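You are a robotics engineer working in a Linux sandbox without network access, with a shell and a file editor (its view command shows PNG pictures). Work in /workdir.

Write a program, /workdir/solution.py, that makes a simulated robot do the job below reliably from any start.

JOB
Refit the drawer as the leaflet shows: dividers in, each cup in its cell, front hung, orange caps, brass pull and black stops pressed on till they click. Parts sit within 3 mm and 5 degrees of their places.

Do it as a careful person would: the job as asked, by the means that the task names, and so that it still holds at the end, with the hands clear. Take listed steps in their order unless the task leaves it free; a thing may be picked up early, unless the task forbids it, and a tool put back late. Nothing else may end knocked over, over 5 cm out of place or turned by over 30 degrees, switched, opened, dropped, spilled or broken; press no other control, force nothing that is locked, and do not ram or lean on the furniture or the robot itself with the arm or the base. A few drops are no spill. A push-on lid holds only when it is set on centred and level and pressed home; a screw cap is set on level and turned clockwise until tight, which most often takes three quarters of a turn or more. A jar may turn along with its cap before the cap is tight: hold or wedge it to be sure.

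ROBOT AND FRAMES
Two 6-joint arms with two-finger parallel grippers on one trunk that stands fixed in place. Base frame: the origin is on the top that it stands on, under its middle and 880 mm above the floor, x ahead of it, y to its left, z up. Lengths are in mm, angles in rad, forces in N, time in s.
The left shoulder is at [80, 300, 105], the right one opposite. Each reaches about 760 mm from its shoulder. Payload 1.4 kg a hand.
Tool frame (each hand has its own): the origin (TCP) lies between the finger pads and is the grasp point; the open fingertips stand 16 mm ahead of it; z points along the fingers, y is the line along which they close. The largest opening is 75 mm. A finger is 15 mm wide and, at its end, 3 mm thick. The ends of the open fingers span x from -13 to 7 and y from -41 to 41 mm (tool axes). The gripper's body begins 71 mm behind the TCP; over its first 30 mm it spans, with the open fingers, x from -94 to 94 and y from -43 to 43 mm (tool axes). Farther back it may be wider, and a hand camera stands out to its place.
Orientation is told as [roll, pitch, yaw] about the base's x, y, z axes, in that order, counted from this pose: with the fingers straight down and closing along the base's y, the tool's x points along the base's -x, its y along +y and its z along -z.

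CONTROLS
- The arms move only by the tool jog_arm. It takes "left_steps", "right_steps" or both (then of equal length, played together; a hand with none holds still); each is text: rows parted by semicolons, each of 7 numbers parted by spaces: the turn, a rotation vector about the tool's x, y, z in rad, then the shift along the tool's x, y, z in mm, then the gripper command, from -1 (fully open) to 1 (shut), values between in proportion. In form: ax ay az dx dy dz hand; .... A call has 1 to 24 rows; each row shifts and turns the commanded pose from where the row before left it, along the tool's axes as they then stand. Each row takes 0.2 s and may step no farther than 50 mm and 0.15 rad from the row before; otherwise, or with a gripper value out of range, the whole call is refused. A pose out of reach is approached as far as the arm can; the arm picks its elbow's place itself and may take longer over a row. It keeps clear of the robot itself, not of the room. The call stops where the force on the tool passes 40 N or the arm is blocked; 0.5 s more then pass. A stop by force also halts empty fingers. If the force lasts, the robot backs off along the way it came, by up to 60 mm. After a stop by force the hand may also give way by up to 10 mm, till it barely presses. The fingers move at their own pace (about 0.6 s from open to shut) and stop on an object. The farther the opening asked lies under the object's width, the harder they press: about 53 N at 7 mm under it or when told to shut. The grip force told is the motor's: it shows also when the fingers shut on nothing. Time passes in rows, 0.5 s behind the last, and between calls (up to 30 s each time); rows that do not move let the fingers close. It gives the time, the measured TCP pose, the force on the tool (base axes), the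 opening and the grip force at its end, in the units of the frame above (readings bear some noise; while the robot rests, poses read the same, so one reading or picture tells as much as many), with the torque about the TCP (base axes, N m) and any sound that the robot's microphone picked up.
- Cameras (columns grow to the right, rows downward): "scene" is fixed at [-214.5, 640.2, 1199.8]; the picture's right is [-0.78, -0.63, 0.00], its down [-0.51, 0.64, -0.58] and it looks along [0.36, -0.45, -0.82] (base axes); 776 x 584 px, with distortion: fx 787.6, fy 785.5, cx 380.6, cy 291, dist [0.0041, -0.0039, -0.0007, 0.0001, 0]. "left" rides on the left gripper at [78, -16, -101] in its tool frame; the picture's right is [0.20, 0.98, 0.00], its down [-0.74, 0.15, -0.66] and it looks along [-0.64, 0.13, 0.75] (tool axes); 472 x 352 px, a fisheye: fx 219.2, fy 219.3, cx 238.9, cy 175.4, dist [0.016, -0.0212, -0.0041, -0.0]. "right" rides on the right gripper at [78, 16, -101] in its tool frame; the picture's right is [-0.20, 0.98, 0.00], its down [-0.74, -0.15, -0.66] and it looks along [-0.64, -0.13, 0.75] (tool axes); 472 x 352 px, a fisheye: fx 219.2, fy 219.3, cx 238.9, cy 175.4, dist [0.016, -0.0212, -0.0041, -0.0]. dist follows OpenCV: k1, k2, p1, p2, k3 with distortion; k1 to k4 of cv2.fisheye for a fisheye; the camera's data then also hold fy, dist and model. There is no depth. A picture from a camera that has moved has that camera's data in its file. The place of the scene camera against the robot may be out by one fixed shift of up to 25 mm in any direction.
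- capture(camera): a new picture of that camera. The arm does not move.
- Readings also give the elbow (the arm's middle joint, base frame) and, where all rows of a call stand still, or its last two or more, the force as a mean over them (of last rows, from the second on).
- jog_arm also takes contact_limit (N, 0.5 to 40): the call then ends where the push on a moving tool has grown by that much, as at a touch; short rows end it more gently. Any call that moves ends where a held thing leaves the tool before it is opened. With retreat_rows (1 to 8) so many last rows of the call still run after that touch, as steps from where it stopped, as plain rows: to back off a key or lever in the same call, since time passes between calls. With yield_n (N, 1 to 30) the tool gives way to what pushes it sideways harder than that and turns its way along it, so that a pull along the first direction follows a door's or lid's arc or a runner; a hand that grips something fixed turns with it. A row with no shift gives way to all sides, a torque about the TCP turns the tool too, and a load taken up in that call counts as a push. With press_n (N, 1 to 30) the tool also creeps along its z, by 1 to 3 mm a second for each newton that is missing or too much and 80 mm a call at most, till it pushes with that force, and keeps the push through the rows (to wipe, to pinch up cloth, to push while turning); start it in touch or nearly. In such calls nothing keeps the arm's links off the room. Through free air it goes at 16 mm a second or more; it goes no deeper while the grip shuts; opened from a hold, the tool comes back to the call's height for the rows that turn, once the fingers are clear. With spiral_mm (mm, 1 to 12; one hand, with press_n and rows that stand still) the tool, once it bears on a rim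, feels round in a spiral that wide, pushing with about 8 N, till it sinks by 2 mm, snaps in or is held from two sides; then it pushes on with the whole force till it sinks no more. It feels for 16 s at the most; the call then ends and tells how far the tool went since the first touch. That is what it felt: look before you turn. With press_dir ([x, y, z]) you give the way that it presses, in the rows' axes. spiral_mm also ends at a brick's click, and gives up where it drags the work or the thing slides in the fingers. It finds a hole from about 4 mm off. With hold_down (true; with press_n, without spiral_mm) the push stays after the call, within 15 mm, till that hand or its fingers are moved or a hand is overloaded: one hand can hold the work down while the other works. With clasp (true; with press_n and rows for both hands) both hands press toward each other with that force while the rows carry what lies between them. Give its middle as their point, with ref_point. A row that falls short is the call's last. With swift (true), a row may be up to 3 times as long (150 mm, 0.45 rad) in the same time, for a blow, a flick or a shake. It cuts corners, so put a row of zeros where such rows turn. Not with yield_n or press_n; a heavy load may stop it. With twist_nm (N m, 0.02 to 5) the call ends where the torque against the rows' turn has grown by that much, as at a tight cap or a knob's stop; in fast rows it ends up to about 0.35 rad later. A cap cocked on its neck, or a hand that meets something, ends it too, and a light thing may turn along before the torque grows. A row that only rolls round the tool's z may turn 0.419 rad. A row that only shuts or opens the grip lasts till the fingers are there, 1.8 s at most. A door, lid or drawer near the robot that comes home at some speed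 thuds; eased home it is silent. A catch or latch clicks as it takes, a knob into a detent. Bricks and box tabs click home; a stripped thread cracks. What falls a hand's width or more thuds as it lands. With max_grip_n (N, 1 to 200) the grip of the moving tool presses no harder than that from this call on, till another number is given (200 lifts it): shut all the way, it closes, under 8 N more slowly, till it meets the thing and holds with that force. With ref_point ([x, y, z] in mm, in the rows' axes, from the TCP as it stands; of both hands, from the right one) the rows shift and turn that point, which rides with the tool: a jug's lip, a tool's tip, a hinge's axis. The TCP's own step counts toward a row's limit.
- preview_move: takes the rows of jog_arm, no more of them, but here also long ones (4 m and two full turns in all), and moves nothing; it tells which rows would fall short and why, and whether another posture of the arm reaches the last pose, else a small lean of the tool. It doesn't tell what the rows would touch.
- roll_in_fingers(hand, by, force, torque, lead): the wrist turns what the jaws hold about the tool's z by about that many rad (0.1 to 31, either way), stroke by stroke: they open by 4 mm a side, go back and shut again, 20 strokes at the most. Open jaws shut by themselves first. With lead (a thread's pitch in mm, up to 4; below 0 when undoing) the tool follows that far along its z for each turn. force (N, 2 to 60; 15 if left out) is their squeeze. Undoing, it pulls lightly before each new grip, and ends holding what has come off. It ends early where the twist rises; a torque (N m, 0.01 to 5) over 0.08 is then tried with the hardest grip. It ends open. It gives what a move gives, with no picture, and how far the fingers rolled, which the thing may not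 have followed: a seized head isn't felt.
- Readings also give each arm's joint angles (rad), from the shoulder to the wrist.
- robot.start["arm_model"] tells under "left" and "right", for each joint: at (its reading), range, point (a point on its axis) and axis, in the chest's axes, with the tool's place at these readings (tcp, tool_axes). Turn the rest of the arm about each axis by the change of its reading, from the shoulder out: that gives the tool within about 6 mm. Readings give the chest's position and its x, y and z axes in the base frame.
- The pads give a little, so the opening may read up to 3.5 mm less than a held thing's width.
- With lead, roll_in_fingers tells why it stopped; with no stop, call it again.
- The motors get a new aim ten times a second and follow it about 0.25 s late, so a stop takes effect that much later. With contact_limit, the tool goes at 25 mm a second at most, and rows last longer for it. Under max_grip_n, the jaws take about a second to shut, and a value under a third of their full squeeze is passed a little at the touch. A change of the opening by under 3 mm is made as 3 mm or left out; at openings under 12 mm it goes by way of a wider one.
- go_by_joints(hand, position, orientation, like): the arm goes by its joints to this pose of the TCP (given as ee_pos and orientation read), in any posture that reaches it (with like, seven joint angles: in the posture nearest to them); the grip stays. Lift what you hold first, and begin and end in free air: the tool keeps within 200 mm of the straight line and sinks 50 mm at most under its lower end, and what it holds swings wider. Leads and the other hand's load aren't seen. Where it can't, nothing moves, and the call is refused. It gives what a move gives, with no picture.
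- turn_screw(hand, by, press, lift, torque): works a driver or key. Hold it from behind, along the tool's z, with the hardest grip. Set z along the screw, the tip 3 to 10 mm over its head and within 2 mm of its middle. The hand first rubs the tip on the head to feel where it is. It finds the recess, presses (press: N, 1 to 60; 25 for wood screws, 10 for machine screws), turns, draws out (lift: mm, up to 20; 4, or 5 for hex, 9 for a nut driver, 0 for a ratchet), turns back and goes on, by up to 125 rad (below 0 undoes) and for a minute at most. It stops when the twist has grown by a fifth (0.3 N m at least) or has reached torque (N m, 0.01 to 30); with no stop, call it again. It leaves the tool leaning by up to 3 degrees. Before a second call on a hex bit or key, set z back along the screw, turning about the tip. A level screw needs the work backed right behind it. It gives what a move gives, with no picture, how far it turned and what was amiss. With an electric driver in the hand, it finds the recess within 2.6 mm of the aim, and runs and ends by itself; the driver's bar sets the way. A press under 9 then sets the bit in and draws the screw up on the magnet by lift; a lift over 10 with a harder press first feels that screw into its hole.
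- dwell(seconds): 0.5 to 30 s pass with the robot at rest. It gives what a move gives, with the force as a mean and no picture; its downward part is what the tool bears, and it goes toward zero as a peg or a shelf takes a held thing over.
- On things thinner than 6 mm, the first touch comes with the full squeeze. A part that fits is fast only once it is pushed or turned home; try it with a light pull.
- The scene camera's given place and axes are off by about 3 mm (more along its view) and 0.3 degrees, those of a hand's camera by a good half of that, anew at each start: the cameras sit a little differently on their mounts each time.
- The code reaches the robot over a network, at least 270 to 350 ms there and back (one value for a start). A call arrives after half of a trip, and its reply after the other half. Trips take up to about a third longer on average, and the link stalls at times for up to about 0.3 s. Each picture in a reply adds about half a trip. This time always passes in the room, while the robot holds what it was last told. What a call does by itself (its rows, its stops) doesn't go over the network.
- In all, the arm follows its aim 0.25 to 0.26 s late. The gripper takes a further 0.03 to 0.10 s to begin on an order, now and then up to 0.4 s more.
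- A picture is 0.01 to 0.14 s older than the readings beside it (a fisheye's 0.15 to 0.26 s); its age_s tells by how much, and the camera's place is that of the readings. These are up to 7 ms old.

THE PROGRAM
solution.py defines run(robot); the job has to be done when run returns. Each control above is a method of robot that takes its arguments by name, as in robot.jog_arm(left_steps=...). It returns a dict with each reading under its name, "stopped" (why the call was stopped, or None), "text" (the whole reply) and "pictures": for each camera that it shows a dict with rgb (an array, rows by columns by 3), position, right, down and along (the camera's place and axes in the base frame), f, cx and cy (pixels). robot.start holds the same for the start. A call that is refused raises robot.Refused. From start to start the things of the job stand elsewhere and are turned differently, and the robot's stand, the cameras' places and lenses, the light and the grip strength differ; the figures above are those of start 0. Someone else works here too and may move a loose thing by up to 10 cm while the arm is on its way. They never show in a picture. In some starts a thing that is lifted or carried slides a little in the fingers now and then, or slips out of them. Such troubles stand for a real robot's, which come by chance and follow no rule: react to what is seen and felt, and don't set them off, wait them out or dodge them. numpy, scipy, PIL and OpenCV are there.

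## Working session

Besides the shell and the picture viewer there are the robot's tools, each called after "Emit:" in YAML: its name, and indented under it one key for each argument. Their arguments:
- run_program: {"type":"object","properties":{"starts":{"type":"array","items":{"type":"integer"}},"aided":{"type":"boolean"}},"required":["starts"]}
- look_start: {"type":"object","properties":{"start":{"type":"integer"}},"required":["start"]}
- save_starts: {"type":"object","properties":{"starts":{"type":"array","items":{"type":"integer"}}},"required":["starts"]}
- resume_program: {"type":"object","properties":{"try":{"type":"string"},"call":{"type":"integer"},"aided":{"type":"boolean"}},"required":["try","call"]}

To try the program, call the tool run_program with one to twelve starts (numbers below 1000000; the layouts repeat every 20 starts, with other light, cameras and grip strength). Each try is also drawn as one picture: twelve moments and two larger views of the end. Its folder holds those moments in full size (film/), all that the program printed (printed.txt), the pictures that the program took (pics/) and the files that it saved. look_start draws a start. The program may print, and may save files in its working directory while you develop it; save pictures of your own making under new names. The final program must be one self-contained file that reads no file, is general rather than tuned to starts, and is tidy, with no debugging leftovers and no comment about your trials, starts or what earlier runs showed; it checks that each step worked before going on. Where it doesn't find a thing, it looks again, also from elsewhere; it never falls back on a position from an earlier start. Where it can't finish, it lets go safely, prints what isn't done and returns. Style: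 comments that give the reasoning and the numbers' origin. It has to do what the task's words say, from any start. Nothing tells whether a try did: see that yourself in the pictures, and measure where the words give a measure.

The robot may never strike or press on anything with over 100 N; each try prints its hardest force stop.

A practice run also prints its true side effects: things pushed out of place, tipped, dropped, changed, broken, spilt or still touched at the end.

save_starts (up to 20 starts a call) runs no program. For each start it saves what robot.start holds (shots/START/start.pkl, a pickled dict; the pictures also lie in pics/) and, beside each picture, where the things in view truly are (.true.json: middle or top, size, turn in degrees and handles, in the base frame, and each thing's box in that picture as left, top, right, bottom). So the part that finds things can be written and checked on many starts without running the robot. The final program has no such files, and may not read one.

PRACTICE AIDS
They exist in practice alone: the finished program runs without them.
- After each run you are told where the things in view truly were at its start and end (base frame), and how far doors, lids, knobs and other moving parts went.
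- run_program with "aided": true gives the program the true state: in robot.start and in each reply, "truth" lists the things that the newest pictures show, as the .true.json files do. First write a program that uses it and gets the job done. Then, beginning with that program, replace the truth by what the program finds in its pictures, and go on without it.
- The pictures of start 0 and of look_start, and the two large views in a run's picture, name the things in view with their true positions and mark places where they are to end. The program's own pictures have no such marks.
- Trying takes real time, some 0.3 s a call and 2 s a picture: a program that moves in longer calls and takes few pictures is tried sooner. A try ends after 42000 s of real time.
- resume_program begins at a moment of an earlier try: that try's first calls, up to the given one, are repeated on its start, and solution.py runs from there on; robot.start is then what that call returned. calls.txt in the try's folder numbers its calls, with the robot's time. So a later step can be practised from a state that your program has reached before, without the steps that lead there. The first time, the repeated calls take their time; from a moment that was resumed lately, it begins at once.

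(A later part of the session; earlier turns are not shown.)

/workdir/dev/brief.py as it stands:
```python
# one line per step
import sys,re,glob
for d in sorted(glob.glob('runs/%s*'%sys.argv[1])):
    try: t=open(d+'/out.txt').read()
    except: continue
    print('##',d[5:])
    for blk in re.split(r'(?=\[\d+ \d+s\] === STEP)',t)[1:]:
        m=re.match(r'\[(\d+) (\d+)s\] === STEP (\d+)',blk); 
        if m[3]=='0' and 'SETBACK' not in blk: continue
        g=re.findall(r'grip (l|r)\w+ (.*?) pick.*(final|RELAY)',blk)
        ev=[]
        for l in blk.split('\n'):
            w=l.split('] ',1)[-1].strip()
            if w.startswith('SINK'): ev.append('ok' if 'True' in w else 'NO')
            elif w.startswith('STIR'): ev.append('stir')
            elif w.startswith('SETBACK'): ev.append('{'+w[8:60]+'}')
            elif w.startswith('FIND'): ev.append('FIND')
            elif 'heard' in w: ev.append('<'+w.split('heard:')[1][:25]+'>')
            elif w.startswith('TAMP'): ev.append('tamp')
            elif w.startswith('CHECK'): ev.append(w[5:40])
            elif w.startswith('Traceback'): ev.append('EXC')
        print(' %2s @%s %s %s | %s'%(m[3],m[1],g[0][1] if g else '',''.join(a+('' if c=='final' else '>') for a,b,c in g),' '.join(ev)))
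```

Emit:
run_program:
  starts: [62,63,64,65,66,67,68,69,70,71,72,73]
  aided: true

```text
start 62: the program ran to its end; ended at 1870 s after 953 calls; force stops 1, the hardest at 41 N; side effects: none; picture: runs/025_start62/film.png
truly, at the start (base frame, mm): long divider middle [330.0, 408.0, 34.0], turned 0.0 degrees; long divider middle [330.0, 371.0, 34.0], turned 0.0 degrees; short divider middle [285.0, 334.0, 34.0], turned 0.0 degrees; short divider middle [285.0, 297.0, 34.0], turned 0.0 degrees; short divider middle [285.0, 260.0, 34.0], turned 0.0 degrees; short divider middle [285.0, 223.0, 34.0], turned 0.0 degrees; sage drawer front panel middle [340.0, -393.0, 62.0], turned 0.0 degrees; red insert cup middle [315.0, -309.0, 42.0], turned -90.0 degrees; blue insert cup middle [315.0, -227.0, 42.0], turned -90.0 degrees; yellow insert cup middle [407.0, -244.0, 42.0], turned -90.0 degrees; white insert cup middle [407.0, -326.0, 42.0], turned -90.0 degrees; brass edge pull middle [183.0, -292.0, 30.0], turned -90.0 degrees; locking cap middle [250.0, -213.0, 24.0], turned -90.0 degrees; rubber stop middle [250.0, -306.0, 23.0], turned -90.0 degrees; locking cap middle [250.0, -259.0, 24.0], turned -90.0 degrees; rubber stop middle [212.0, -209.0, 23.0], turned 176.0 degrees
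truly, at the end (base frame, mm): long divider middle [331.0, 0.0, 48.0], turned -90.0 degrees; long divider middle [263.0, 0.0, 48.0], turned -90.0 degrees; short divider middle [296.0, 30.0, 48.0], turned 0.0 degrees; short divider middle [297.0, -30.0, 48.0], turned 0.0 degrees; short divider middle [296.0, 91.0, 48.0], turned 0.0 degrees; short divider middle [297.0, -90.0, 48.0], turned 0.0 degrees; sage drawer front panel middle [193.0, 0.0, 74.0], turned -90.0 degrees; red insert cup middle [295.0, 59.0, 56.0], turned -90.0 degrees; blue insert cup middle [364.0, -1.0, 56.0], turned -91.0 degrees; yellow insert cup middle [297.0, -61.0, 56.0], turned -90.0 degrees; white insert cup middle [228.0, -1.0, 56.0], turned -90.0 degrees; brass edge pull middle [168.0, 0.0, 112.0], turned -90.0 degrees; rubber stop middle [404.0, 121.0, 93.0], turned -30.0 degrees; locking cap middle [210.0, -126.0, 99.0], turned -60.0 degrees; rubber stop middle [404.0, -119.0, 93.0], turned -125.0 degrees; maple drawer carcass middle [297.0, 0.0, 62.0], turned -90.0 degrees
Trying again, since the right arm stopped: stopped in row 21 (right hand): the force on the tool passed its limit at 41 N (the readings are from after the stop); the commanded pose is now the measured one.
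The drawer is refitted.

start 63: the program ran to its end; ended at 1907 s after 926 calls; force stops 0; side effects: none; picture: runs/025_start63/film.png
truly, at the start (base frame, mm): long divider middle [330.0, 408.0, 34.0], turned 0.0 degrees; long divider middle [330.0, 371.0, 34.0], turned 0.0 degrees; short divider middle [285.0, 334.0, 34.0], turned 0.0 degrees; short divider middle [285.0, 297.0, 34.0], turned 0.0 degrees; short divider middle [285.0, 260.0, 34.0], turned 0.0 degrees; short divider middle [285.0, 223.0, 34.0], turned 0.0 degrees; sage drawer front panel middle [340.0, -393.0, 62.0], turned 0.0 degrees; red insert cup middle [315.0, -309.0, 42.0], turned -90.0 degrees; blue insert cup middle [315.0, -227.0, 42.0], turned -90.0 degrees; yellow insert cup middle [407.0, -244.0, 42.0], turned -90.0 degrees; white insert cup middle [407.0, -326.0, 42.0], turned -90.0 degrees; brass edge pull middle [183.0, -292.0, 30.0], turned -90.0 degrees; locking cap middle [250.0, -213.0, 24.0], turned -90.0 degrees; rubber stop middle [257.0, -299.0, 23.0], turned -136.0 degrees; locking cap middle [250.0, -259.0, 24.0], turned -90.0 degrees; drawer work board middle [385.0, 0.0, 31.0], turned -90.0 degrees
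truly, at the end (base frame, mm): long divider middle [331.0, 0.0, 48.0], turned -90.0 degrees; long divider middle [263.0, 0.0, 48.0], turned -90.0 degrees; short divider middle [297.0, -91.0, 48.0], turned 0.0 degrees; short divider middle [297.0, -31.0, 48.0], turned 0.0 degrees; short divider middle [297.0, 90.0, 48.0], turned 0.0 degrees; short divider middle [297.0, 29.0, 48.0], turned 0.0 degrees; sage drawer front panel middle [193.0, -1.0, 74.0], turned -90.0 degrees; red insert cup middle [296.0, 59.0, 56.0], turned -90.0 degrees; blue insert cup middle [364.0, -2.0, 56.0], turned -90.0 degrees; yellow insert cup middle [297.0, -62.0, 56.0], turned -90.0 degrees; white insert cup middle [229.0, -2.0, 56.0], turned -90.0 degrees; brass edge pull middle [169.0, -1.0, 112.0], turned -90.0 degrees; locking cap middle [210.0, -126.0, 97.0], turned -29.0 degrees; rubber stop middle [404.0, -120.0, 93.0], turned -76.0 degrees; rubber stop middle [404.0, 120.0, 93.0], turned 90.0 degrees; maple drawer carcass middle [297.0, 0.0, 62.0], turned -90.0 degrees
Trying again, since the right arm stopped: no reach.
The drawer is refitted.

start 64: the program ran to its end; ended at 1031 s after 542 calls; force stops 0; side effects: none; picture: runs/025_start64/film.png
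truly, at the start (base frame, mm): long divider middle [330.0, 408.0, 34.0], turned 0.0 degrees; long divider middle [330.0, 371.0, 34.0], turned 0.0 degrees; short divider middle [285.0, 334.0, 34.0], turned 0.0 degrees; short divider middle [285.0, 297.0, 34.0], turned 0.0 degrees; short divider middle [285.0, 260.0, 34.0], turned 0.0 degrees; short divider middle [285.0, 223.0, 34.0], turned 0.0 degrees; sage drawer front panel middle [340.0, -393.0, 62.0], turned 0.0 degrees; red insert cup middle [315.0, -309.0, 42.0], turned -90.0 degrees; blue insert cup middle [315.0, -227.0, 42.0], turned -90.0 degrees; yellow insert cup middle [407.0, -244.0, 42.0], turned -90.0 degrees; white insert cup middle [395.0, -315.0, 42.0], turned -99.0 degrees; brass edge pull middle [183.0, -292.0, 30.0], turned -90.0 degrees; locking cap middle [250.0, -213.0, 24.0], turned -90.0 degrees; rubber stop middle [250.0, -306.0, 23.0], turned -90.0 degrees; locking cap middle [250.0, -259.0, 24.0], turned -90.0 degrees; rubber stop middle [193.0, -213.0, 23.0], turned -90.0 degrees
truly, at the end (base frame, mm): long divider middle [331.0, 0.0, 48.0], turned -90.0 degrees; long divider middle [263.0, 0.0, 48.0], turned -90.0 degrees; short divider middle [297.0, 30.0, 48.0], turned 0.0 degrees; short divider middle [297.0, -30.0, 48.0], turned 0.0 degrees; short divider middle [296.0, 90.0, 48.0], turned 0.0 degrees; short divider middle [297.0, -90.0, 48.0], turned 0.0 degrees; sage drawer front panel middle [127.0, -1.0, 22.0], turned 90.0 degrees; red insert cup middle [296.0, 59.0, 56.0], turned -90.0 degrees; blue insert cup middle [364.0, -1.0, 56.0], turned -90.0 degrees; yellow insert cup middle [296.0, -61.0, 56.0], turned -90.0 degrees; white insert cup middle [228.0, -2.0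, 56.0], turned -90.0 degrees; brass edge pull middle [183.0, -292.0, 30.0], turned -90.0 degrees; locking cap middle [250.0, -213.0, 24.0], turned -90.0 degrees; rubber stop middle [250.0, -306.0, 23.0], turned -90.0 degrees; locking cap middle [250.0, -259.0, 24.0], turned -90.0 degrees; rubber stop middle [193.0, -213.0, 23.0], turned -90.0 degrees
Trying again, since the fingers missed the front.
Trying again, since no grip on the front can be reached.
Trying again, since no grip on the front can be reached.
Trying again, since no grip on the front can be reached.
Trying again, since no grip on the front can be reached.
Trying again, since no grip on the front can be reached.
Trying again, since no grip on the front can be reached.
Trying again, since no grip on the front can be reached.
Trying again, since no grip on the front can be reached.
Trying again, since no grip on the front can be reached.
Trying again, since no grip on the front can be reached.
Trying again, since no grip on the front can be reached.
Trying again, since no grip on the front can be reached.
step 11 <run_path>.Setback: the front is not in its place

start 65: the program ran to its end; ended at 2021 s after 964 calls; force stops 0; side effects: none; picture: runs/025_start65/film.png
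truly, at the start (base frame, mm): long divider middle [330.0, 408.0, 34.0], turned 0.0 degrees; long divider middle [330.0, 371.0, 34.0], turned 0.0 degrees; short divider middle [285.0, 334.0, 34.0], turned 0.0 degrees; short divider middle [285.0, 297.0, 34.0], turned 0.0 degrees; short divider middle [285.0, 260.0, 34.0], turned 0.0 degrees; short divider middle [285.0, 223.0, 34.0], turned 0.0 degrees; sage drawer front panel middle [340.0, -393.0, 62.0], turned 0.0 degrees; red insert cup middle [315.0, -309.0, 42.0], turned -90.0 degrees; blue insert cup middle [315.0, -227.0, 42.0], turned -90.0 degrees; yellow insert cup middle [407.0, -244.0, 42.0], turned -90.0 degrees; white insert cup middle [407.0, -326.0, 42.0], turned -90.0 degrees; brass edge pull middle [183.0, -292.0, 30.0], turned -90.0 degrees; locking cap middle [248.0, -222.0, 24.0], turned 28.0 degrees; rubber stop middle [250.0, -306.0, 23.0], turned -90.0 degrees; locking cap middle [250.0, -259.0, 24.0], turned -90.0 degrees; rubber stop middle [193.0, -213.0, 23.0], turned -90.0 degrees
truly, at the end (base frame, mm): long divider middle [331.0, 0.0, 48.0], turned -90.0 degrees; long divider middle [263.0, 0.0, 48.0], turned -90.0 degrees; short divider middle [297.0, -91.0, 48.0], turned 0.0 degrees; short divider middle [297.0, -30.0, 48.0], turned 0.0 degrees; short divider middle [297.0, 90.0, 48.0], turned 0.0 degrees; short divider middle [297.0, 29.0, 48.0], turned 0.0 degrees; sage drawer front panel middle [193.0, -1.0, 74.0], turned -90.0 degrees; red insert cup middle [296.0, 58.0, 56.0], turned -90.0 degrees; blue insert cup middle [364.0, -1.0, 56.0], turned -90.0 degrees; yellow insert cup middle [296.0, -61.0, 56.0], turned -90.0 degrees; white insert cup middle [228.0, -2.0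, 56.0], turned -90.0 degrees; brass edge pull middle [168.0, -1.0, 112.0], turned -89.0 degrees; locking cap middle [210.0, -126.0, 97.0], turned 59.0 degrees; rubber stop middle [404.0, 120.0, 93.0], turned 61.0 degrees; locking cap middle [210.0, 126.0, 97.0], turned 89.0 degrees; rubber stop middle [404.0, -120.0, 93.0], turned 0.0 degrees
Trying again, since the right arm stopped: no reach.
Trying again, since the right arm stopped: no reach.
The drawer is refitted.

start 66: the program ran to its end; ended at 1750 s after 902 calls; force stops 1, the hardest at 41 N; side effects: none; picture: runs/025_start66/film.png
truly, at the start (base frame, mm): long divider middle [330.0, 408.0, 34.0], turned 0.0 degrees; long divider middle [330.0, 371.0, 34.0], turned 0.0 degrees; short divider middle [285.0, 334.0, 34.0], turned 0.0 degrees; short divider middle [285.0, 297.0, 34.0], turned 0.0 degrees; short divider middle [285.0, 260.0, 34.0], turned 0.0 degrees; short divider middle [285.0, 223.0, 34.0], turned 0.0 degrees; sage drawer front panel middle [340.0, -393.0, 62.0], turned 0.0 degrees; red insert cup middle [315.0, -309.0, 42.0], turned -90.0 degrees; blue insert cup middle [315.0, -227.0, 42.0], turned -90.0 degrees; yellow insert cup middle [407.0, -244.0, 42.0], turned -90.0 degrees; white insert cup middle [407.0, -326.0, 42.0], turned -90.0 degrees; brass edge pull middle [183.0, -292.0, 30.0], turned -90.0 degrees; locking cap middle [255.0, -199.0, 24.0], turned 151.0 degrees; rubber stop middle [250.0, -306.0, 23.0], turned -90.0 degrees; locking cap middle [250.0, -259.0, 24.0], turned -90.0 degrees; rubber stop middle [180.0, -210.0, 23.0], turned 11.0 degrees
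truly, at the end (base frame, mm): long divider middle [332.0, 0.0, 48.0], turned -90.0 degrees; long divider middle [264.0, 0.0, 48.0], turned -90.0 degrees; short divider middle [298.0, -30.0, 48.0], turned 0.0 degrees; short divider middle [298.0, -90.0, 48.0], turned 0.0 degrees; short divider middle [298.0, 30.0, 48.0], turned 0.0 degrees; short divider middle [298.0, 90.0, 48.0], turned 0.0 degrees; sage drawer front panel middle [194.0, 0.0, 74.0], turned -90.0 degrees; red insert cup middle [299.0, 62.0, 56.0], turned -90.0 degrees; blue insert cup middle [365.0, -1.0, 56.0], turned -90.0 degrees; yellow insert cup middle [296.0, -61.0, 56.0], turned -90.0 degrees; white insert cup middle [229.0, -1.0, 56.0], turned -90.0 degrees; brass edge pull middle [169.0, 0.0, 112.0], turned -90.0 degrees; locking cap middle [211.0, -126.0, 99.0], turned -102.0 degrees; rubber stop middle [405.0, -120.0, 93.0], turned -60.0 degrees; rubber stop middle [405.0, 120.0, 93.0], turned 43.0 degrees; maple drawer carcass middle [298.0, 0.0, 62.0], turned -90.0 degrees
Trying again, since the right arm stopped: stopped in row 4 (right hand): the force on the tool passed its limit at 41 N (the readings are from after the stop); the commanded pose is now the measured one.
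The drawer is refitted.

start 67: the program ran to its end; ended at 2349 s after 1061 calls; force stops 0; side effects: dr stop1 is still touched; picture: runs/025_start67/film.png
truly, at the start (base frame, mm): long divider middle [330.0, 408.0, 34.0], turned 0.0 degrees; long divider middle [330.0, 371.0, 34.0], turned 0.0 degrees; short divider middle [285.0, 334.0, 34.0], turned 0.0 degrees; short divider middle [285.0, 297.0, 34.0], turned 0.0 degrees; short divider middle [285.0, 260.0, 34.0], turned 0.0 degrees; short divider middle [285.0, 223.0, 34.0], turned 0.0 degrees; sage drawer front panel middle [340.0, -393.0, 62.0], turned 0.0 degrees; red insert cup middle [315.0, -309.0, 42.0], turned -90.0 degrees; blue insert cup middle [315.0, -227.0, 42.0], turned -90.0 degrees; yellow insert cup middle [407.0, -244.0, 42.0], turned -90.0 degrees; white insert cup middle [407.0, -326.0, 42.0], turned -90.0 degrees; brass edge pull middle [183.0, -292.0, 30.0], turned -90.0 degrees; locking cap middle [250.0, -213.0, 24.0], turned -90.0 degrees; rubber stop middle [250.0, -306.0, 23.0], turned -90.0 degrees; locking cap middle [250.0, -259.0, 24.0], turned -90.0 degrees; rubber stop middle [198.0, -200.0, 23.0], turned -45.0 degrees
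truly, at the end (base frame, mm): long divider middle [331.0, 0.0, 48.0], turned -90.0 degrees; long divider middle [263.0, 0.0, 48.0], turned -90.0 degrees; short divider middle [297.0, -90.0, 48.0], turned 0.0 degrees; short divider middle [297.0, -30.0, 48.0], turned 0.0 degrees; short divider middle [297.0, 30.0, 48.0], turned 0.0 degrees; short divider middle [297.0, 90.0, 48.0], turned 0.0 degrees; sage drawer front panel middle [194.0, 0.0, 74.0], turned -90.0 degrees; red insert cup middle [297.0, 59.0, 56.0], turned -89.0 degrees; blue insert cup middle [365.0, -1.0, 56.0], turned -91.0 degrees; yellow insert cup middle [296.0, -62.0, 56.0], turned -90.0 degrees; white insert cup middle [229.0, -1.0, 56.0], turned -89.0 degrees; brass edge pull middle [169.0, 0.0, 112.0], turned -90.0 degrees; locking cap middle [210.0, -126.0, 97.0], turned -30.0 degrees; rubber stop middle [195.0, -208.0, 23.0], turned -48.0 degrees; maple drawer carcass middle [297.0, 0.0, 62.0], turned -90.0 degrees; drawer work board middle [385.0, 0.0, 31.0], turned -90.0 degrees
Trying again, since the fingers missed the black stop.
Trying again, since the black stop is not where it was.
Trying again, since the black stop is not where it was.
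Trying again, since the fingers missed the black stop.
Trying again, since the fingers missed the black stop.
Trying again, since the fingers missed the black stop.
Trying again, since the black stop is not where it was.
Trying again, since the fingers missed the black stop.
Trying again, since the fingers missed the black stop.
Trying again, since the fingers missed the black stop.
Trying again, since the fingers missed the black stop.
Trying again, since the fingers missed the black stop.
Trying again, since the fingers missed the black stop.
Trying again, since the fingers missed the black stop.
step 15 <run_path>.Setback: the black stop is not in its place

start 68: the program ran to its end; ended at 2256 s after 1191 calls; force stops 0; side effects: none; picture: runs/025_start68/film.png
truly, at the start (base frame, mm): long divider middle [330.0, 408.0, 34.0], turned 0.0 degrees; long divider middle [330.0, 371.0, 34.0], turned 0.0 degrees; short divider middle [285.0, 334.0, 34.0], turned 0.0 degrees; short divider middle [285.0, 297.0, 34.0], turned 0.0 degrees; short divider middle [285.0, 260.0, 34.0], turned 0.0 degrees; short divider middle [285.0, 223.0, 34.0], turned 0.0 degrees; sage drawer front panel middle [340.0, -393.0, 62.0], turned 0.0 degrees; red insert cup middle [315.0, -309.0, 42.0], turned -90.0 degrees; blue insert cup middle [315.0, -227.0, 42.0], turned -90.0 degrees; yellow insert cup middle [407.0, -244.0, 42.0], turned -90.0 degrees; white insert cup middle [407.0, -326.0, 42.0], turned -90.0 degrees; brass edge pull middle [183.0, -292.0, 30.0], turned -90.0 degrees; locking cap middle [250.0, -213.0, 24.0], turned -90.0 degrees; rubber stop middle [250.0, -306.0, 23.0], turned -90.0 degrees; locking cap middle [250.0, -259.0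, 24.0], turned -90.0 degrees; rubber stop middle [193.0, -213.0, 23.0], turned -90.0 degrees
truly, at the end (base frame, mm): long divider middle [331.0, -1.0, 48.0], turned -90.0 degrees; long divider middle [263.0, -1.0, 48.0], turned -90.0 degrees; short divider middle [297.0, 29.0, 48.0], turned 0.0 degrees; short divider middle [297.0, -31.0, 48.0], turned 0.0 degrees; short divider middle [296.0, 90.0, 48.0], turned 0.0 degrees; short divider middle [297.0, -91.0, 48.0], turned 0.0 degrees; sage drawer front panel middle [194.0, -1.0, 74.0], turned -90.0 degrees; red insert cup middle [296.0, 60.0, 56.0], turned -91.0 degrees; blue insert cup middle [364.0, -2.0, 56.0], turned -90.0 degrees; yellow insert cup middle [296.0, -62.0, 56.0], turned -90.0 degrees; white insert cup middle [228.0, -1.0, 56.0], turned -89.0 degrees; brass edge pull middle [169.0, -1.0, 112.0], turned -89.0 degrees; rubber stop middle [404.0, 120.0, 93.0], turned -57.0 degrees; locking cap middle [211.0, -127.0, 97.0], turned -62.0 degrees; rubber stop middle [405.0, -120.0, 93.0], turned -90.0 degrees; maple drawer carcass middle [297.0, -1.0, 62.0], turned -90.0 degrees
Trying again, since the right arm finds no clear way.
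Trying again, since the fingers missed the black stop.
Trying again, since the fingers missed the black stop.
Trying again, since the fingers missed the black stop.
Trying again, since the fingers missed the black stop.
Trying again, since the fingers missed the black stop.
Trying again, since the fingers missed the black stop.
Trying again, since the fingers missed the black stop.
Trying again, since the fingers missed the black stop.
Trying again, since the fingers missed the black stop.
The drawer is refitted.

start 69: the program ran to its end; ended at 1215 s after 600 calls; force stops 5, the hardest at 43 N; side effects: dr front is still touched; picture: runs/025_start69/film.png
truly, at the start (base frame, mm): long divider middle [330.0, 408.0, 34.0], turned 0.0 degrees; long divider middle [330.0, 371.0, 34.0], turned 0.0 degrees; short divider middle [285.0, 334.0, 34.0], turned 0.0 degrees; short divider middle [285.0, 297.0, 34.0], turned 0.0 degrees; short divider middle [285.0, 260.0, 34.0], turned 0.0 degrees; short divider middle [285.0, 223.0, 34.0], turned 0.0 degrees; sage drawer front panel middle [340.0, -393.0, 62.0], turned 0.0 degrees; red insert cup middle [315.0, -309.0, 42.0], turned -90.0 degrees; blue insert cup middle [315.0, -227.0, 42.0], turned -90.0 degrees; yellow insert cup middle [407.0, -244.0, 42.0], turned -90.0 degrees; white insert cup middle [407.0, -326.0, 42.0], turned -90.0 degrees; brass edge pull middle [183.0, -292.0, 30.0], turned -90.0 degrees; locking cap middle [239.0, -222.0, 24.0], turned 65.0 degrees; rubber stop middle [250.0, -306.0, 23.0], turned -90.0 degrees; locking cap middle [250.0, -259.0, 24.0], turned -90.0 degrees; rubber stop middle [193.0, -213.0, 23.0], turned -90.0 degrees
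truly, at the end (base frame, mm): long divider middle [332.0, 0.0, 48.0], turned -90.0 degrees; long divider middle [264.0, 0.0, 48.0], turned -90.0 degrees; short divider middle [297.0, -90.0, 48.0], turned 0.0 degrees; short divider middle [298.0, -30.0, 48.0], turned 0.0 degrees; short divider middle [298.0, 91.0, 48.0], turned 0.0 degrees; short divider middle [298.0, 30.0, 48.0], turned 0.0 degrees; sage drawer front panel middle [190.0, 223.0, 89.0], turned -127.0 degrees; red insert cup middle [297.0, 59.0, 56.0], turned -89.0 degrees; blue insert cup middle [365.0, -1.0, 56.0], turned -91.0 degrees; yellow insert cup middle [297.0, -61.0, 56.0], turned -90.0 degrees; white insert cup middle [229.0, -1.0, 56.0], turned -90.0 degrees; brass edge pull middle [183.0, -292.0, 30.0], turned -90.0 degrees; locking cap middle [239.0, -222.0, 24.0], turned 65.0 degrees; rubber stop middle [250.0, -306.0, 23.0], turned -90.0 degrees; locking cap middle [250.0, -259.0, 24.0], turned -90.0 degrees; maple drawer carcass middle [298.0, 0.0, 62.0], turned -90.0 degrees
Trying again, since the right arm stopped: stopped in row 10 (right hand): the held thing left the tool; the commanded pose is now the measured one.
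Trying again, since the right arm stopped: stopped in row 24 (right hand): the force on the tool passed its limit at 40 N (the readings are from after the stop); the commanded pose is now the measured one.
Trying again, since the left arm stopped: stopped in row 18 (right hand): the force on the tool passed its limit at 40 N (the readings are from after the stop); the commanded pose is now the measured one.
Trying again, since the right arm stopped: stopped in row 14 (right hand): the force on the tool passed its limit at 41 N (the readings are from after the stop); the commanded pose is now the measured one.
Trying again, since the right arm stopped: stopped in row 22 (right hand): the force on the tool passed its limit at 43 N (the readings are from after the stop); the commanded pose is now the measured one.
Trying again, since the right arm stopped: stopped in row 4 (right hand): the force on the tool passed its limit at 42 N (the readings are from after the stop); the commanded pose is now the measured one.
Trying again, since the right arm stopped: no reach.
Trying again, since the right arm finds no clear way.
Trying again, since the right arm stopped: no reach.
Trying again, since the right arm finds no clear way.
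Trying again, since the right arm stopped: no reach.
Trying again, since the right arm finds no clear way.
Trying again, since the right arm finds no clear way.
Trying again, since the right arm finds no clear way.
step 11 <run_path>.Setback: the front is not in its place

start 70: the program ran to its end; ended at 1354 s after 667 calls; force stops 1, the hardest at 40 N; side effects: none; picture: runs/025_start70/film.png
truly, at the start (base frame, mm): long divider middle [330.0, 408.0, 34.0], turned 0.0 degrees; long divider middle [330.0, 371.0, 34.0], turned 0.0 degrees; short divider middle [285.0, 334.0, 34.0], turned 0.0 degrees; short divider middle [285.0, 297.0, 34.0], turned 0.0 degrees; short divider middle [285.0, 260.0, 34.0], turned 0.0 degrees; short divider middle [285.0, 223.0, 34.0], turned 0.0 degrees; sage drawer front panel middle [340.0, -393.0, 62.0], turned 0.0 degrees; red insert cup middle [315.0, -309.0, 42.0], turned -90.0 degrees; blue insert cup middle [315.0, -227.0, 42.0], turned -90.0 degrees; yellow insert cup middle [407.0, -244.0, 42.0], turned -90.0 degrees; white insert cup middle [407.0, -326.0, 42.0], turned -90.0 degrees; brass edge pull middle [183.0, -292.0, 30.0], turned -90.0 degrees; locking cap middle [250.0, -213.0, 24.0], turned -90.0 degrees; rubber stop middle [250.0, -306.0, 23.0], turned -90.0 degrees; locking cap middle [250.0, -259.0, 24.0], turned -90.0 degrees; rubber stop middle [195.0, -199.0, 23.0], turned -26.0 degrees
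truly, at the end (base frame, mm): long divider middle [331.0, 0.0, 48.0], turned -90.0 degrees; long divider middle [263.0, 1.0, 48.0], turned -90.0 degrees; short divider middle [297.0, -89.0, 48.0], turned 0.0 degrees; short divider middle [297.0, 30.0, 48.0], turned 0.0 degrees; short divider middle [297.0, 91.0, 48.0], turned 0.0 degrees; short divider middle [297.0, -30.0, 48.0], turned 0.0 degrees; sage drawer front panel middle [148.0, -95.0, 26.0], turned -85.0 degrees; red insert cup middle [296.0, 60.0, 56.0], turned -90.0 degrees; blue insert cup middle [364.0, -1.0, 56.0], turned -90.0 degrees; yellow insert cup middle [296.0, -60.0, 56.0], turned -90.0 degrees; white insert cup middle [230.0, -1.0, 56.0], turned -90.0 degrees; brass edge pull middle [187.0, -292.0, 30.0], turned -93.0 degrees; locking cap middle [250.0, -213.0, 24.0], turned -90.0 degrees; rubber stop middle [250.0, -306.0, 23.0], turned -90.0 degrees; locking cap middle [250.0, -259.0, 24.0], turned -90.0 degrees; rubber stop middle [195.0, -199.0, 23.0], turned -26.0 degrees
Trying again, since the right arm stopped: stopped in row 15 (right hand): the force on the tool passed its limit at 40 N (the readings are from after the stop); the commanded pose is now the measured one.
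Trying again, since the right arm cannot reach.
Trying again, since the front is not where it was.
Trying again, since no grip on the front can be reached.
Trying again, since no grip on the front can be reached.
Trying again, since no grip on the front can be reached.
Trying again, since no grip on the front can be reached.
Trying again, since no grip on the front can be reached.
Trying again, since no grip on the front can be reached.
Trying again, since no grip on the front can be reached.
Trying again, since no grip on the front can be reached.
Trying again, since no grip on the front can be reached.
step 11 <run_path>.Setback: the front is not in its place

start 71: the program ran to its end; ended at 1804 s after 970 calls; force stops 1, the hardest at 43 N; side effects: none; picture: runs/025_start71/film.png
truly, at the start (base frame, mm): long divider middle [330.0, 408.0, 34.0], turned 0.0 degrees; long divider middle [330.0, 371.0, 34.0], turned 0.0 degrees; short divider middle [285.0, 334.0, 34.0], turned 0.0 degrees; short divider middle [285.0, 297.0, 34.0], turned 0.0 degrees; short divider middle [285.0, 260.0, 34.0], turned 0.0 degrees; short divider middle [285.0, 223.0, 34.0], turned 0.0 degrees; sage drawer front panel middle [340.0, -393.0, 62.0], turned 0.0 degrees; red insert cup middle [315.0, -309.0, 42.0], turned -90.0 degrees; blue insert cup middle [315.0, -227.0, 42.0], turned -90.0 degrees; yellow insert cup middle [407.0, -244.0, 42.0], turned -90.0 degrees; white insert cup middle [407.0, -326.0, 42.0], turned -90.0 degrees; brass edge pull middle [183.0, -292.0, 30.0], turned -90.0 degrees; locking cap middle [250.0, -213.0, 24.0], turned -90.0 degrees; rubber stop middle [243.0, -298.0, 23.0], turned -41.0 degrees; locking cap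 middle [250.0, -259.0, 24.0], turned -90.0 degrees; rubber stop middle [193.0, -213.0, 23.0], turned -90.0 degrees
truly, at the end (base frame, mm): long divider middle [331.0, 0.0, 48.0], turned -90.0 degrees; long divider middle [263.0, 0.0, 48.0], turned -90.0 degrees; short divider middle [297.0, -91.0, 48.0], turned 0.0 degrees; short divider middle [297.0, -30.0, 48.0], turned 0.0 degrees; short divider middle [297.0, 90.0, 48.0], turned 0.0 degrees; short divider middle [297.0, 30.0, 48.0], turned 0.0 degrees; sage drawer front panel middle [193.0, -1.0, 74.0], turned -90.0 degrees; red insert cup middle [297.0, 59.0, 56.0], turned -90.0 degrees; blue insert cup middle [366.0, 0.0, 56.0], turned -90.0 degrees; yellow insert cup middle [296.0, -62.0, 56.0], turned -90.0 degrees; white insert cup middle [228.0, -1.0, 56.0], turned -90.0 degrees; brass edge pull middle [169.0, -1.0, 112.0], turned -90.0 degrees; locking cap middle [210.0, -126.0, 97.0], turned -60.0 degrees; rubber stop middle [404.0, -120.0, 93.0], turned 48.0 degrees; rubber stop middle [404.0, 120.0, 93.0], turned 120.0 degrees; maple drawer carcass middle [297.0, 0.0, 62.0], turned -90.0 degrees
Trying again, since the left arm stopped: stopped in row 3 (left hand): the force on the tool passed its limit at 43 N (the readings are from after the stop); the commanded pose is now the measured one.
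The drawer is refitted.

start 72: the program ran to its end; ended at 2102 s after 1017 calls; force stops 0; side effects: none; picture: runs/025_start72/film.png
truly, at the start (base frame, mm): long divider middle [330.0, 408.0, 34.0], turned 0.0 degrees; long divider middle [330.0, 371.0, 34.0], turned 0.0 degrees; short divider middle [285.0, 334.0, 34.0], turned 0.0 degrees; short divider middle [285.0, 297.0, 34.0], turned 0.0 degrees; short divider middle [285.0, 260.0, 34.0], turned 0.0 degrees; short divider middle [285.0, 223.0, 34.0], turned 0.0 degrees; sage drawer front panel middle [340.0, -393.0, 62.0], turned 0.0 degrees; red insert cup middle [315.0, -309.0, 42.0], turned -90.0 degrees; blue insert cup middle [315.0, -227.0, 42.0], turned -90.0 degrees; yellow insert cup middle [407.0, -244.0, 42.0], turned -90.0 degrees; white insert cup middle [407.0, -326.0, 42.0], turned -90.0 degrees; brass edge pull middle [183.0, -292.0, 30.0], turned -90.0 degrees; locking cap middle [250.0, -213.0, 24.0], turned -90.0 degrees; rubber stop middle [250.0, -306.0, 23.0], turned -90.0 degrees; locking cap middle [250.0, -259.0, 24.0], turned -90.0 degrees; rubber stop middle [193.0, -213.0, 23.0], turned -90.0 degrees
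truly, at the end (base frame, mm): long divider middle [331.0, 0.0, 48.0], turned -90.0 degrees; long divider middle [263.0, 0.0, 48.0], turned -90.0 degrees; short divider middle [297.0, -90.0, 48.0], turned 0.0 degrees; short divider middle [297.0, -30.0, 48.0], turned 0.0 degrees; short divider middle [297.0, 29.0, 48.0], turned 0.0 degrees; short divider middle [297.0, 90.0, 48.0], turned 0.0 degrees; sage drawer front panel middle [193.0, 0.0, 74.0], turned -90.0 degrees; red insert cup middle [296.0, 58.0, 56.0], turned -90.0 degrees; blue insert cup middle [364.0, -1.0, 56.0], turned -90.0 degrees; yellow insert cup middle [296.0, -61.0, 56.0], turned -90.0 degrees; white insert cup middle [228.0, -2.0, 56.0], turned -90.0 degrees; brass edge pull middle [168.0, 0.0, 112.0], turned -90.0 degrees; rubber stop middle [404.0, 120.0, 93.0], turned 59.0 degrees; locking cap middle [210.0, -126.0, 97.0], turned -61.0 degrees; rubber stop middle [404.0, -120.0, 93.0], turned -1.0 degrees; maple drawer carcass middle [297.0, 0.0, 62.0], turned -90.0 degrees
Trying again, since the right arm stopped: no reach.
Trying again, since the right arm stopped: no reach.
Trying again, since the right arm stopped: no reach.
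Trying again, since the right arm stopped: no reach.
The drawer is refitted.

start 73: the program ran to its end; ended at 1970 s after 980 calls; force stops 2, the hardest at 42 N; side effects: none; picture: runs/025_start73/film.png
truly, at the start (base frame, mm): long divider middle [330.0, 408.0, 34.0], turned 0.0 degrees; long divider middle [330.0, 371.0, 34.0], turned 0.0 degrees; short divider middle [285.0, 334.0, 34.0], turned 0.0 degrees; short divider middle [285.0, 297.0, 34.0], turned 0.0 degrees; short divider middle [285.0, 260.0, 34.0], turned 0.0 degrees; short divider middle [285.0, 223.0, 34.0], turned 0.0 degrees; sage drawer front panel middle [340.0, -393.0, 62.0], turned 0.0 degrees; red insert cup middle [315.0, -309.0, 42.0], turned -90.0 degrees; blue insert cup middle [315.0, -227.0, 42.0], turned -90.0 degrees; yellow insert cup middle [407.0, -244.0, 42.0], turned -90.0 degrees; white insert cup middle [407.0, -326.0, 42.0], turned -90.0 degrees; brass edge pull middle [183.0, -292.0, 30.0], turned -90.0 degrees; locking cap middle [250.0, -213.0, 24.0], turned -90.0 degrees; rubber stop middle [250.0, -306.0, 23.0], turned -90.0 degrees; locking cap middle [232.0, -271.0, 24.0], turned 127.0 degrees; rubber stop middle [193.0, -213.0, 23.0], turned -90.0 degrees
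truly, at the end (base frame, mm): long divider middle [331.0, 0.0, 48.0], turned -90.0 degrees; long divider middle [263.0, 0.0, 48.0], turned -90.0 degrees; short divider middle [297.0, -90.0, 48.0], turned 0.0 degrees; short divider middle [297.0, -30.0, 48.0], turned 0.0 degrees; short divider middle [297.0, 30.0, 48.0], turned 0.0 degrees; short divider middle [297.0, 90.0, 48.0], turned 0.0 degrees; sage drawer front panel middle [194.0, 0.0, 74.0], turned -90.0 degrees; red insert cup middle [298.0, 58.0, 56.0], turned -90.0 degrees; blue insert cup middle [366.0, 0.0, 56.0], turned -90.0 degrees; yellow insert cup middle [296.0, -61.0, 56.0], turned -90.0 degrees; white insert cup middle [228.0, -2.0, 56.0], turned -90.0 degrees; brass edge pull middle [169.0, 0.0, 112.0], turned -90.0 degrees; locking cap middle [210.0, -126.0, 97.0], turned -61.0 degrees; rubber stop middle [404.0, -120.0, 93.0], turned 0.0 degrees; rubber stop middle [404.0, 120.0, 93.0], turned 61.0 degrees; maple drawer carcass middle [297.0, 0.0, 62.0], turned -90.0 degrees
Trying again, since the right arm stopped: stopped in row 3 (right hand): the force on the tool passed its limit at 42 N (the readings are from after the stop); the commanded pose is now the measured one.
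Trying again, since the left arm stopped: stopped in row 7 (left hand): the force on the tool passed its limit at 42 N (the readings are from after the stop); the commanded pose is now the measured one.
Trying again, since the black stop does not go in.
The drawer is refitted.
```

```bash
cd /workdir; python3 dev/brief.py 025 | grep -v "| ok yes$" | sed 's/CHECK //g' | cut -c1-260 | sed 's/{no grip on the front can be reached}//g; s/{the fingers missed the black stop}/{miss}/g'
```

```text
## 025_start62
  1 @50 long divider l | ok  yes
  2 @89 long divider l | ok  yes
  3 @127 short divider l | ok  yes
  4 @170 short divider l | ok  yes
  5 @210 short divider l | ok  yes
  6 @248 short divider l | ok  yes
  7 @286 blue cup r | ok  yes
  8 @322 red cup r | stir ok  yes
  9 @368 yellow cup r | stir ok  yes
 10 @410 white cup r | ok  yes
 11 @450 front r>r | ok  yes
 12 @512 orange cap r | ok  yes  yes  yes  yes  yes < snap>
 13 @674 orange cap r>r>l | < pop> {the right arm stopped: stopped in row 21 (right hand} NO ok  yes < snap>
 14 @766 brass pull r | ok  yes < snap>
 15 @817 black stop r | ok  yes < snap>
 16 @866 black stop r>l | NO < snap> ok  yes
## 025_start63
  1 @50 long divider l | ok  yes
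  2 @85 long divider l | ok  yes
  3 @129 short divider l | stir NO ok  yes
  4 @187 short divider l | ok  yes
  5 @229 short divider l | ok  yes
  6 @270 short divider l | ok  yes
  7 @314 blue cup r | ok  yes
  8 @353 red cup r | stir ok  yes
  9 @395 yellow cup rr | ok  NOT ok  yes
 10 @479 white cup r | ok  yes
 11 @518 front r>r | ok  yes
 12 @578 orange cap r | ok  yes < snap>
 13 @631 orange cap r>l | ok  yes < snap>
 14 @712 brass pull rr | {the right arm stopped: no reach} ok  yes < snap>
 15 @777 black stop r | NO NO NO ok  yes < snap>
 16 @857 black stop r>l | ok  yes < snap>
## 025_start64
  1 @51 long divider l | ok  yes
  2 @88 long divider l | ok  yes
  3 @131 short divider l | ok  yes
  4 @173 short divider l | ok  yes
  5 @223 short divider l | ok  yes
  6 @263 short divider l | ok  yes
  7 @300 blue cup r | ok  yes
  8 @337 red cup r | stir ok  yes
  9 @380 yellow cup r | stir ok  yes
 10 @422 white cup r | stir ok  yes
 11 @465 front rl | ok  NOT {the fingers missed the front} FIND      {no gr
## 025_start65
  1 @50 long divider l | ok  yes
  2 @87 long divider l | stir NO ok  yes
  3 @143 short divider l | stir NO ok  yes
  4 @204 short divider l | stir NO ok  yes
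  5 @267 short divider l | ok  yes
  6 @307 short divider l | ok  yes
  7 @347 blue cup r | ok  yes
  8 @383 red cup r | stir ok  yes
  9 @425 yellow cup r | stir ok  yes
 10 @467 white cup r | stir ok  yes
 11 @510 front r>r | ok  yes
 12 @575 orange cap r | ok  yes < snap>
 13 @632 orange cap r>l | ok  yes < snap>
 14 @716 brass pull rrr | {the right arm stopped: no reach} {the right arm stopped: no reach} NO ok  yes < snap>
 15 @808 black stop r | ok  yes < snap>
 16 @858 black stop r>l | NO ok  yes < snap>
## 025_start66
  1 @51 long divider l | ok  yes
  2 @90 long divider l | ok  yes
  3 @134 short divider l | ok  yes
  4 @176 short divider l | stir NO ok  yes
  5 @233 short divider l | ok  yes
  6 @274 short divider l | ok  yes
  7 @318 blue cup r | stir ok  yes
  8 @364 red cup r | stir ok  yes
  9 @406 yellow cup r | stir ok  yes
 10 @449 white cup r | ok  yes
 11 @489 front r>r | ok  yes
 12 @553 orange cap r | ok  yes < snap | stopped in row 4 > {the right arm stopped: stopped in row 4 (right hand)}  yes
 13 @606 orange cap r>l | < pop> ok  yes < snap>
 14 @688 brass pull r | ok  yes < snap>
 15 @741 black stop r | ok  yes < snap>
 16 @797 black stop r>l | NO ok  yes < snap>
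## 025_start67
  1 @51 long divider l | ok  yes
  2 @93 long divider l | ok  yes
  3 @134 short divider l | ok  yes
  4 @174 short divider l | ok  yes
  5 @219 short divider l | ok  yes
  6 @257 short divider l | ok  yes
  7 @295 blue cup r | ok  yes
  8 @335 red cup r | ok  yes
  9 @382 yellow cup r | stir ok  yes
 10 @427 white cup r | ok  yes
 11 @466 front r>r | stir NO stir NO ok  yes
 12 @558 orange cap r | ok  yes < snap>
 13 @615 orange cap r>l | ok  yes < snap>
 14 @690 brass pull r | ok  yes < snap>
 15 @743 black stop r>r>r>r>r>r>r>r>r>r>r>r>rr | {miss} FIND {the black stop is not where it was} FIND {the black stop is not where it was} FIND {miss} FIND {miss} FIND {the
## 025_start68
  1 @50 long divider l | ok  yes
  2 @85 long divider l | ok  yes
  3 @127 short divider l | ok  yes
  4 @170 short divider l | stir NO ok  yes
  5 @224 short divider l | ok  yes
  6 @262 short divider l | ok  yes
  7 @301 blue cup r | stir ok  yes
  8 @344 red cup rl | ok  NOT ok  yes
  9 @431 yellow cup r | ok  yes
 10 @468 white cup r | ok  yes
 11 @508 front r>rr | {the right arm finds no clear way} ok  yes
 12 @572 orange cap r | NO < snap> ok  yes
 13 @627 orange cap r>l | ok  yes < snap>
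 14 @724 brass pull r | ok  yes < snap>
 15 @784 black stop rrr | {miss} FIND {miss} FIND NO NO NO ok  yes < snap>
 16 @902 black stop r>llllllll | {miss} FIND {miss} FIND {miss} FIND {miss} FIND {miss} FIND {the fingers missed th
## 025_start69
  1 @51 long divider l | ok  yes
  2 @91 long divider l | ok  yes
  3 @130 short divider l | ok  yes
  4 @177 short divider l | ok  yes
  5 @220 short divider l | ok  yes
  6 @261 short divider l | ok  yes
  7 @298 blue cup r | ok  yes
  8 @335 red cup r | stir ok  yes
  9 @383 yellow cup rr | {the right arm stopped: stopped in row 10 (right hand} FIND stir ok  yes
 10 @450 white cup r | ok  yes
 11 @487 front r>rr>r> | {the right arm stopped: stopped in row 24 (right hand} {the left arm stopped: stopped in row 18 (right hand)} {the right arm stopped: stopped in row 14 (right hand} {the right arm stopped: stopped in row 22 (right hand} {the right arm 
## 025_start70
  1 @50 long divider l | stir NO ok  yes
  2 @114 long divider l | ok  yes
  3 @151 short divider l | stir NO ok  yes
  4 @211 short divider l | ok  yes
  5 @255 short divider l | ok  yes
  6 @298 short divider l | ok  yes
  7 @338 blue cup r | stir ok  yes
  8 @381 red cup r | stir ok  yes
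  9 @430 yellow cup r | ok  yes
 10 @467 white cup r | ok  yes
 11 @504 front r>rrr>r | stir NO {the right arm stopped: stopped in row 15 (right hand} {the right arm cannot reach} {the front is not where it was} FIND   {no grip on the front can be r
## 025_start71
  1 @50 long divider l | ok  yes
  2 @91 long divider l | ok  yes
  3 @133 short divider l | stir ok  yes
  4 @175 short divider l | ok  yes
  5 @219 short divider l | ok  yes
  6 @257 short divider l | ok  yes
  7 @294 blue cup r | stir ok  yes
  8 @336 red cup r | ok  yes
  9 @379 yellow cup r | stir ok  yes
 10 @421 white cup r | ok  yes
 11 @461 front r>r | ok  yes
 12 @526 orange cap r | ok  yes < snap>
 13 @580 orange cap r>l | ok  yes  yes < snap | stopped in row 3 > {the left arm stopped: stopped in row 3 (left hand): }  yes
 14 @703 brass pull r | NO ok  yes < snap>
 15 @773 black stop r | NO NO NO ok  yes < snap>
 16 @857 black stop r>l | NO NO NO ok  yes < snap>
## 025_start72
  1 @51 long divider lr | ok  NOT ok  yes
  2 @133 long divider l | ok  yes
  3 @176 short divider l | ok  yes
  4 @224 short divider l | ok  yes
  5 @267 short divider l | stir NO stir NO ok  yes
  6 @339 short divider l | ok  yes
  7 @379 blue cup r | stir ok  yes
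  8 @418 red cup r | stir ok  yes
  9 @463 yellow cup r | ok  yes
 10 @502 white cup rr | ok  NOT ok  yes
 11 @584 front r>r | ok  yes
 12 @643 orange cap r | ok  yes < snap>
 13 @697 orange cap r>l | ok  yes < snap>
 14 @777 brass pull rrrrr | {the right arm stopped: no reach} {the right arm stopped: no reach} {the right arm stopped: no reach} {the right arm stopped: no reach} ok  yes < snap>
 15 @870 black stop r | ok  yes < snap>
 16 @920 black stop r>l | ok  yes < snap>
## 025_start73
  1 @52 long divider l | ok  yes
  2 @89 long divider l | ok  yes
  3 @134 short divider l | ok  yes
  4 @171 short divider l | ok  yes
  5 @211 short divider l | ok  yes
  6 @251 short divider l | ok  yes
  7 @288 blue cup r | stir ok  yes
  8 @330 red cup r | ok  yes
  9 @370 yellow cup r | stir ok  yes
 10 @410 white cup r | ok  yes
 11 @449 front r>r | ok  yes
 12 @507 orange cap r | ok  yes  yes < snap | stopped in row 3 > {the right arm stopped: stopped in row 3 (right hand)}  yes
 13 @590 orange cap r>l | ok  yes  yes < snap | stopped in row 7 > {the left arm stopped: stopped in row 7 (left hand): }  yes
 14 @715 brass pull r | ok  yes < snap>
 15 @771 black stop rr | NO NO NO NO NO NO {the black stop does not go in} NO NO ok  yes < snap>
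 16 @891 black stop r>l | NO NO NO ok  yes < snap>
```

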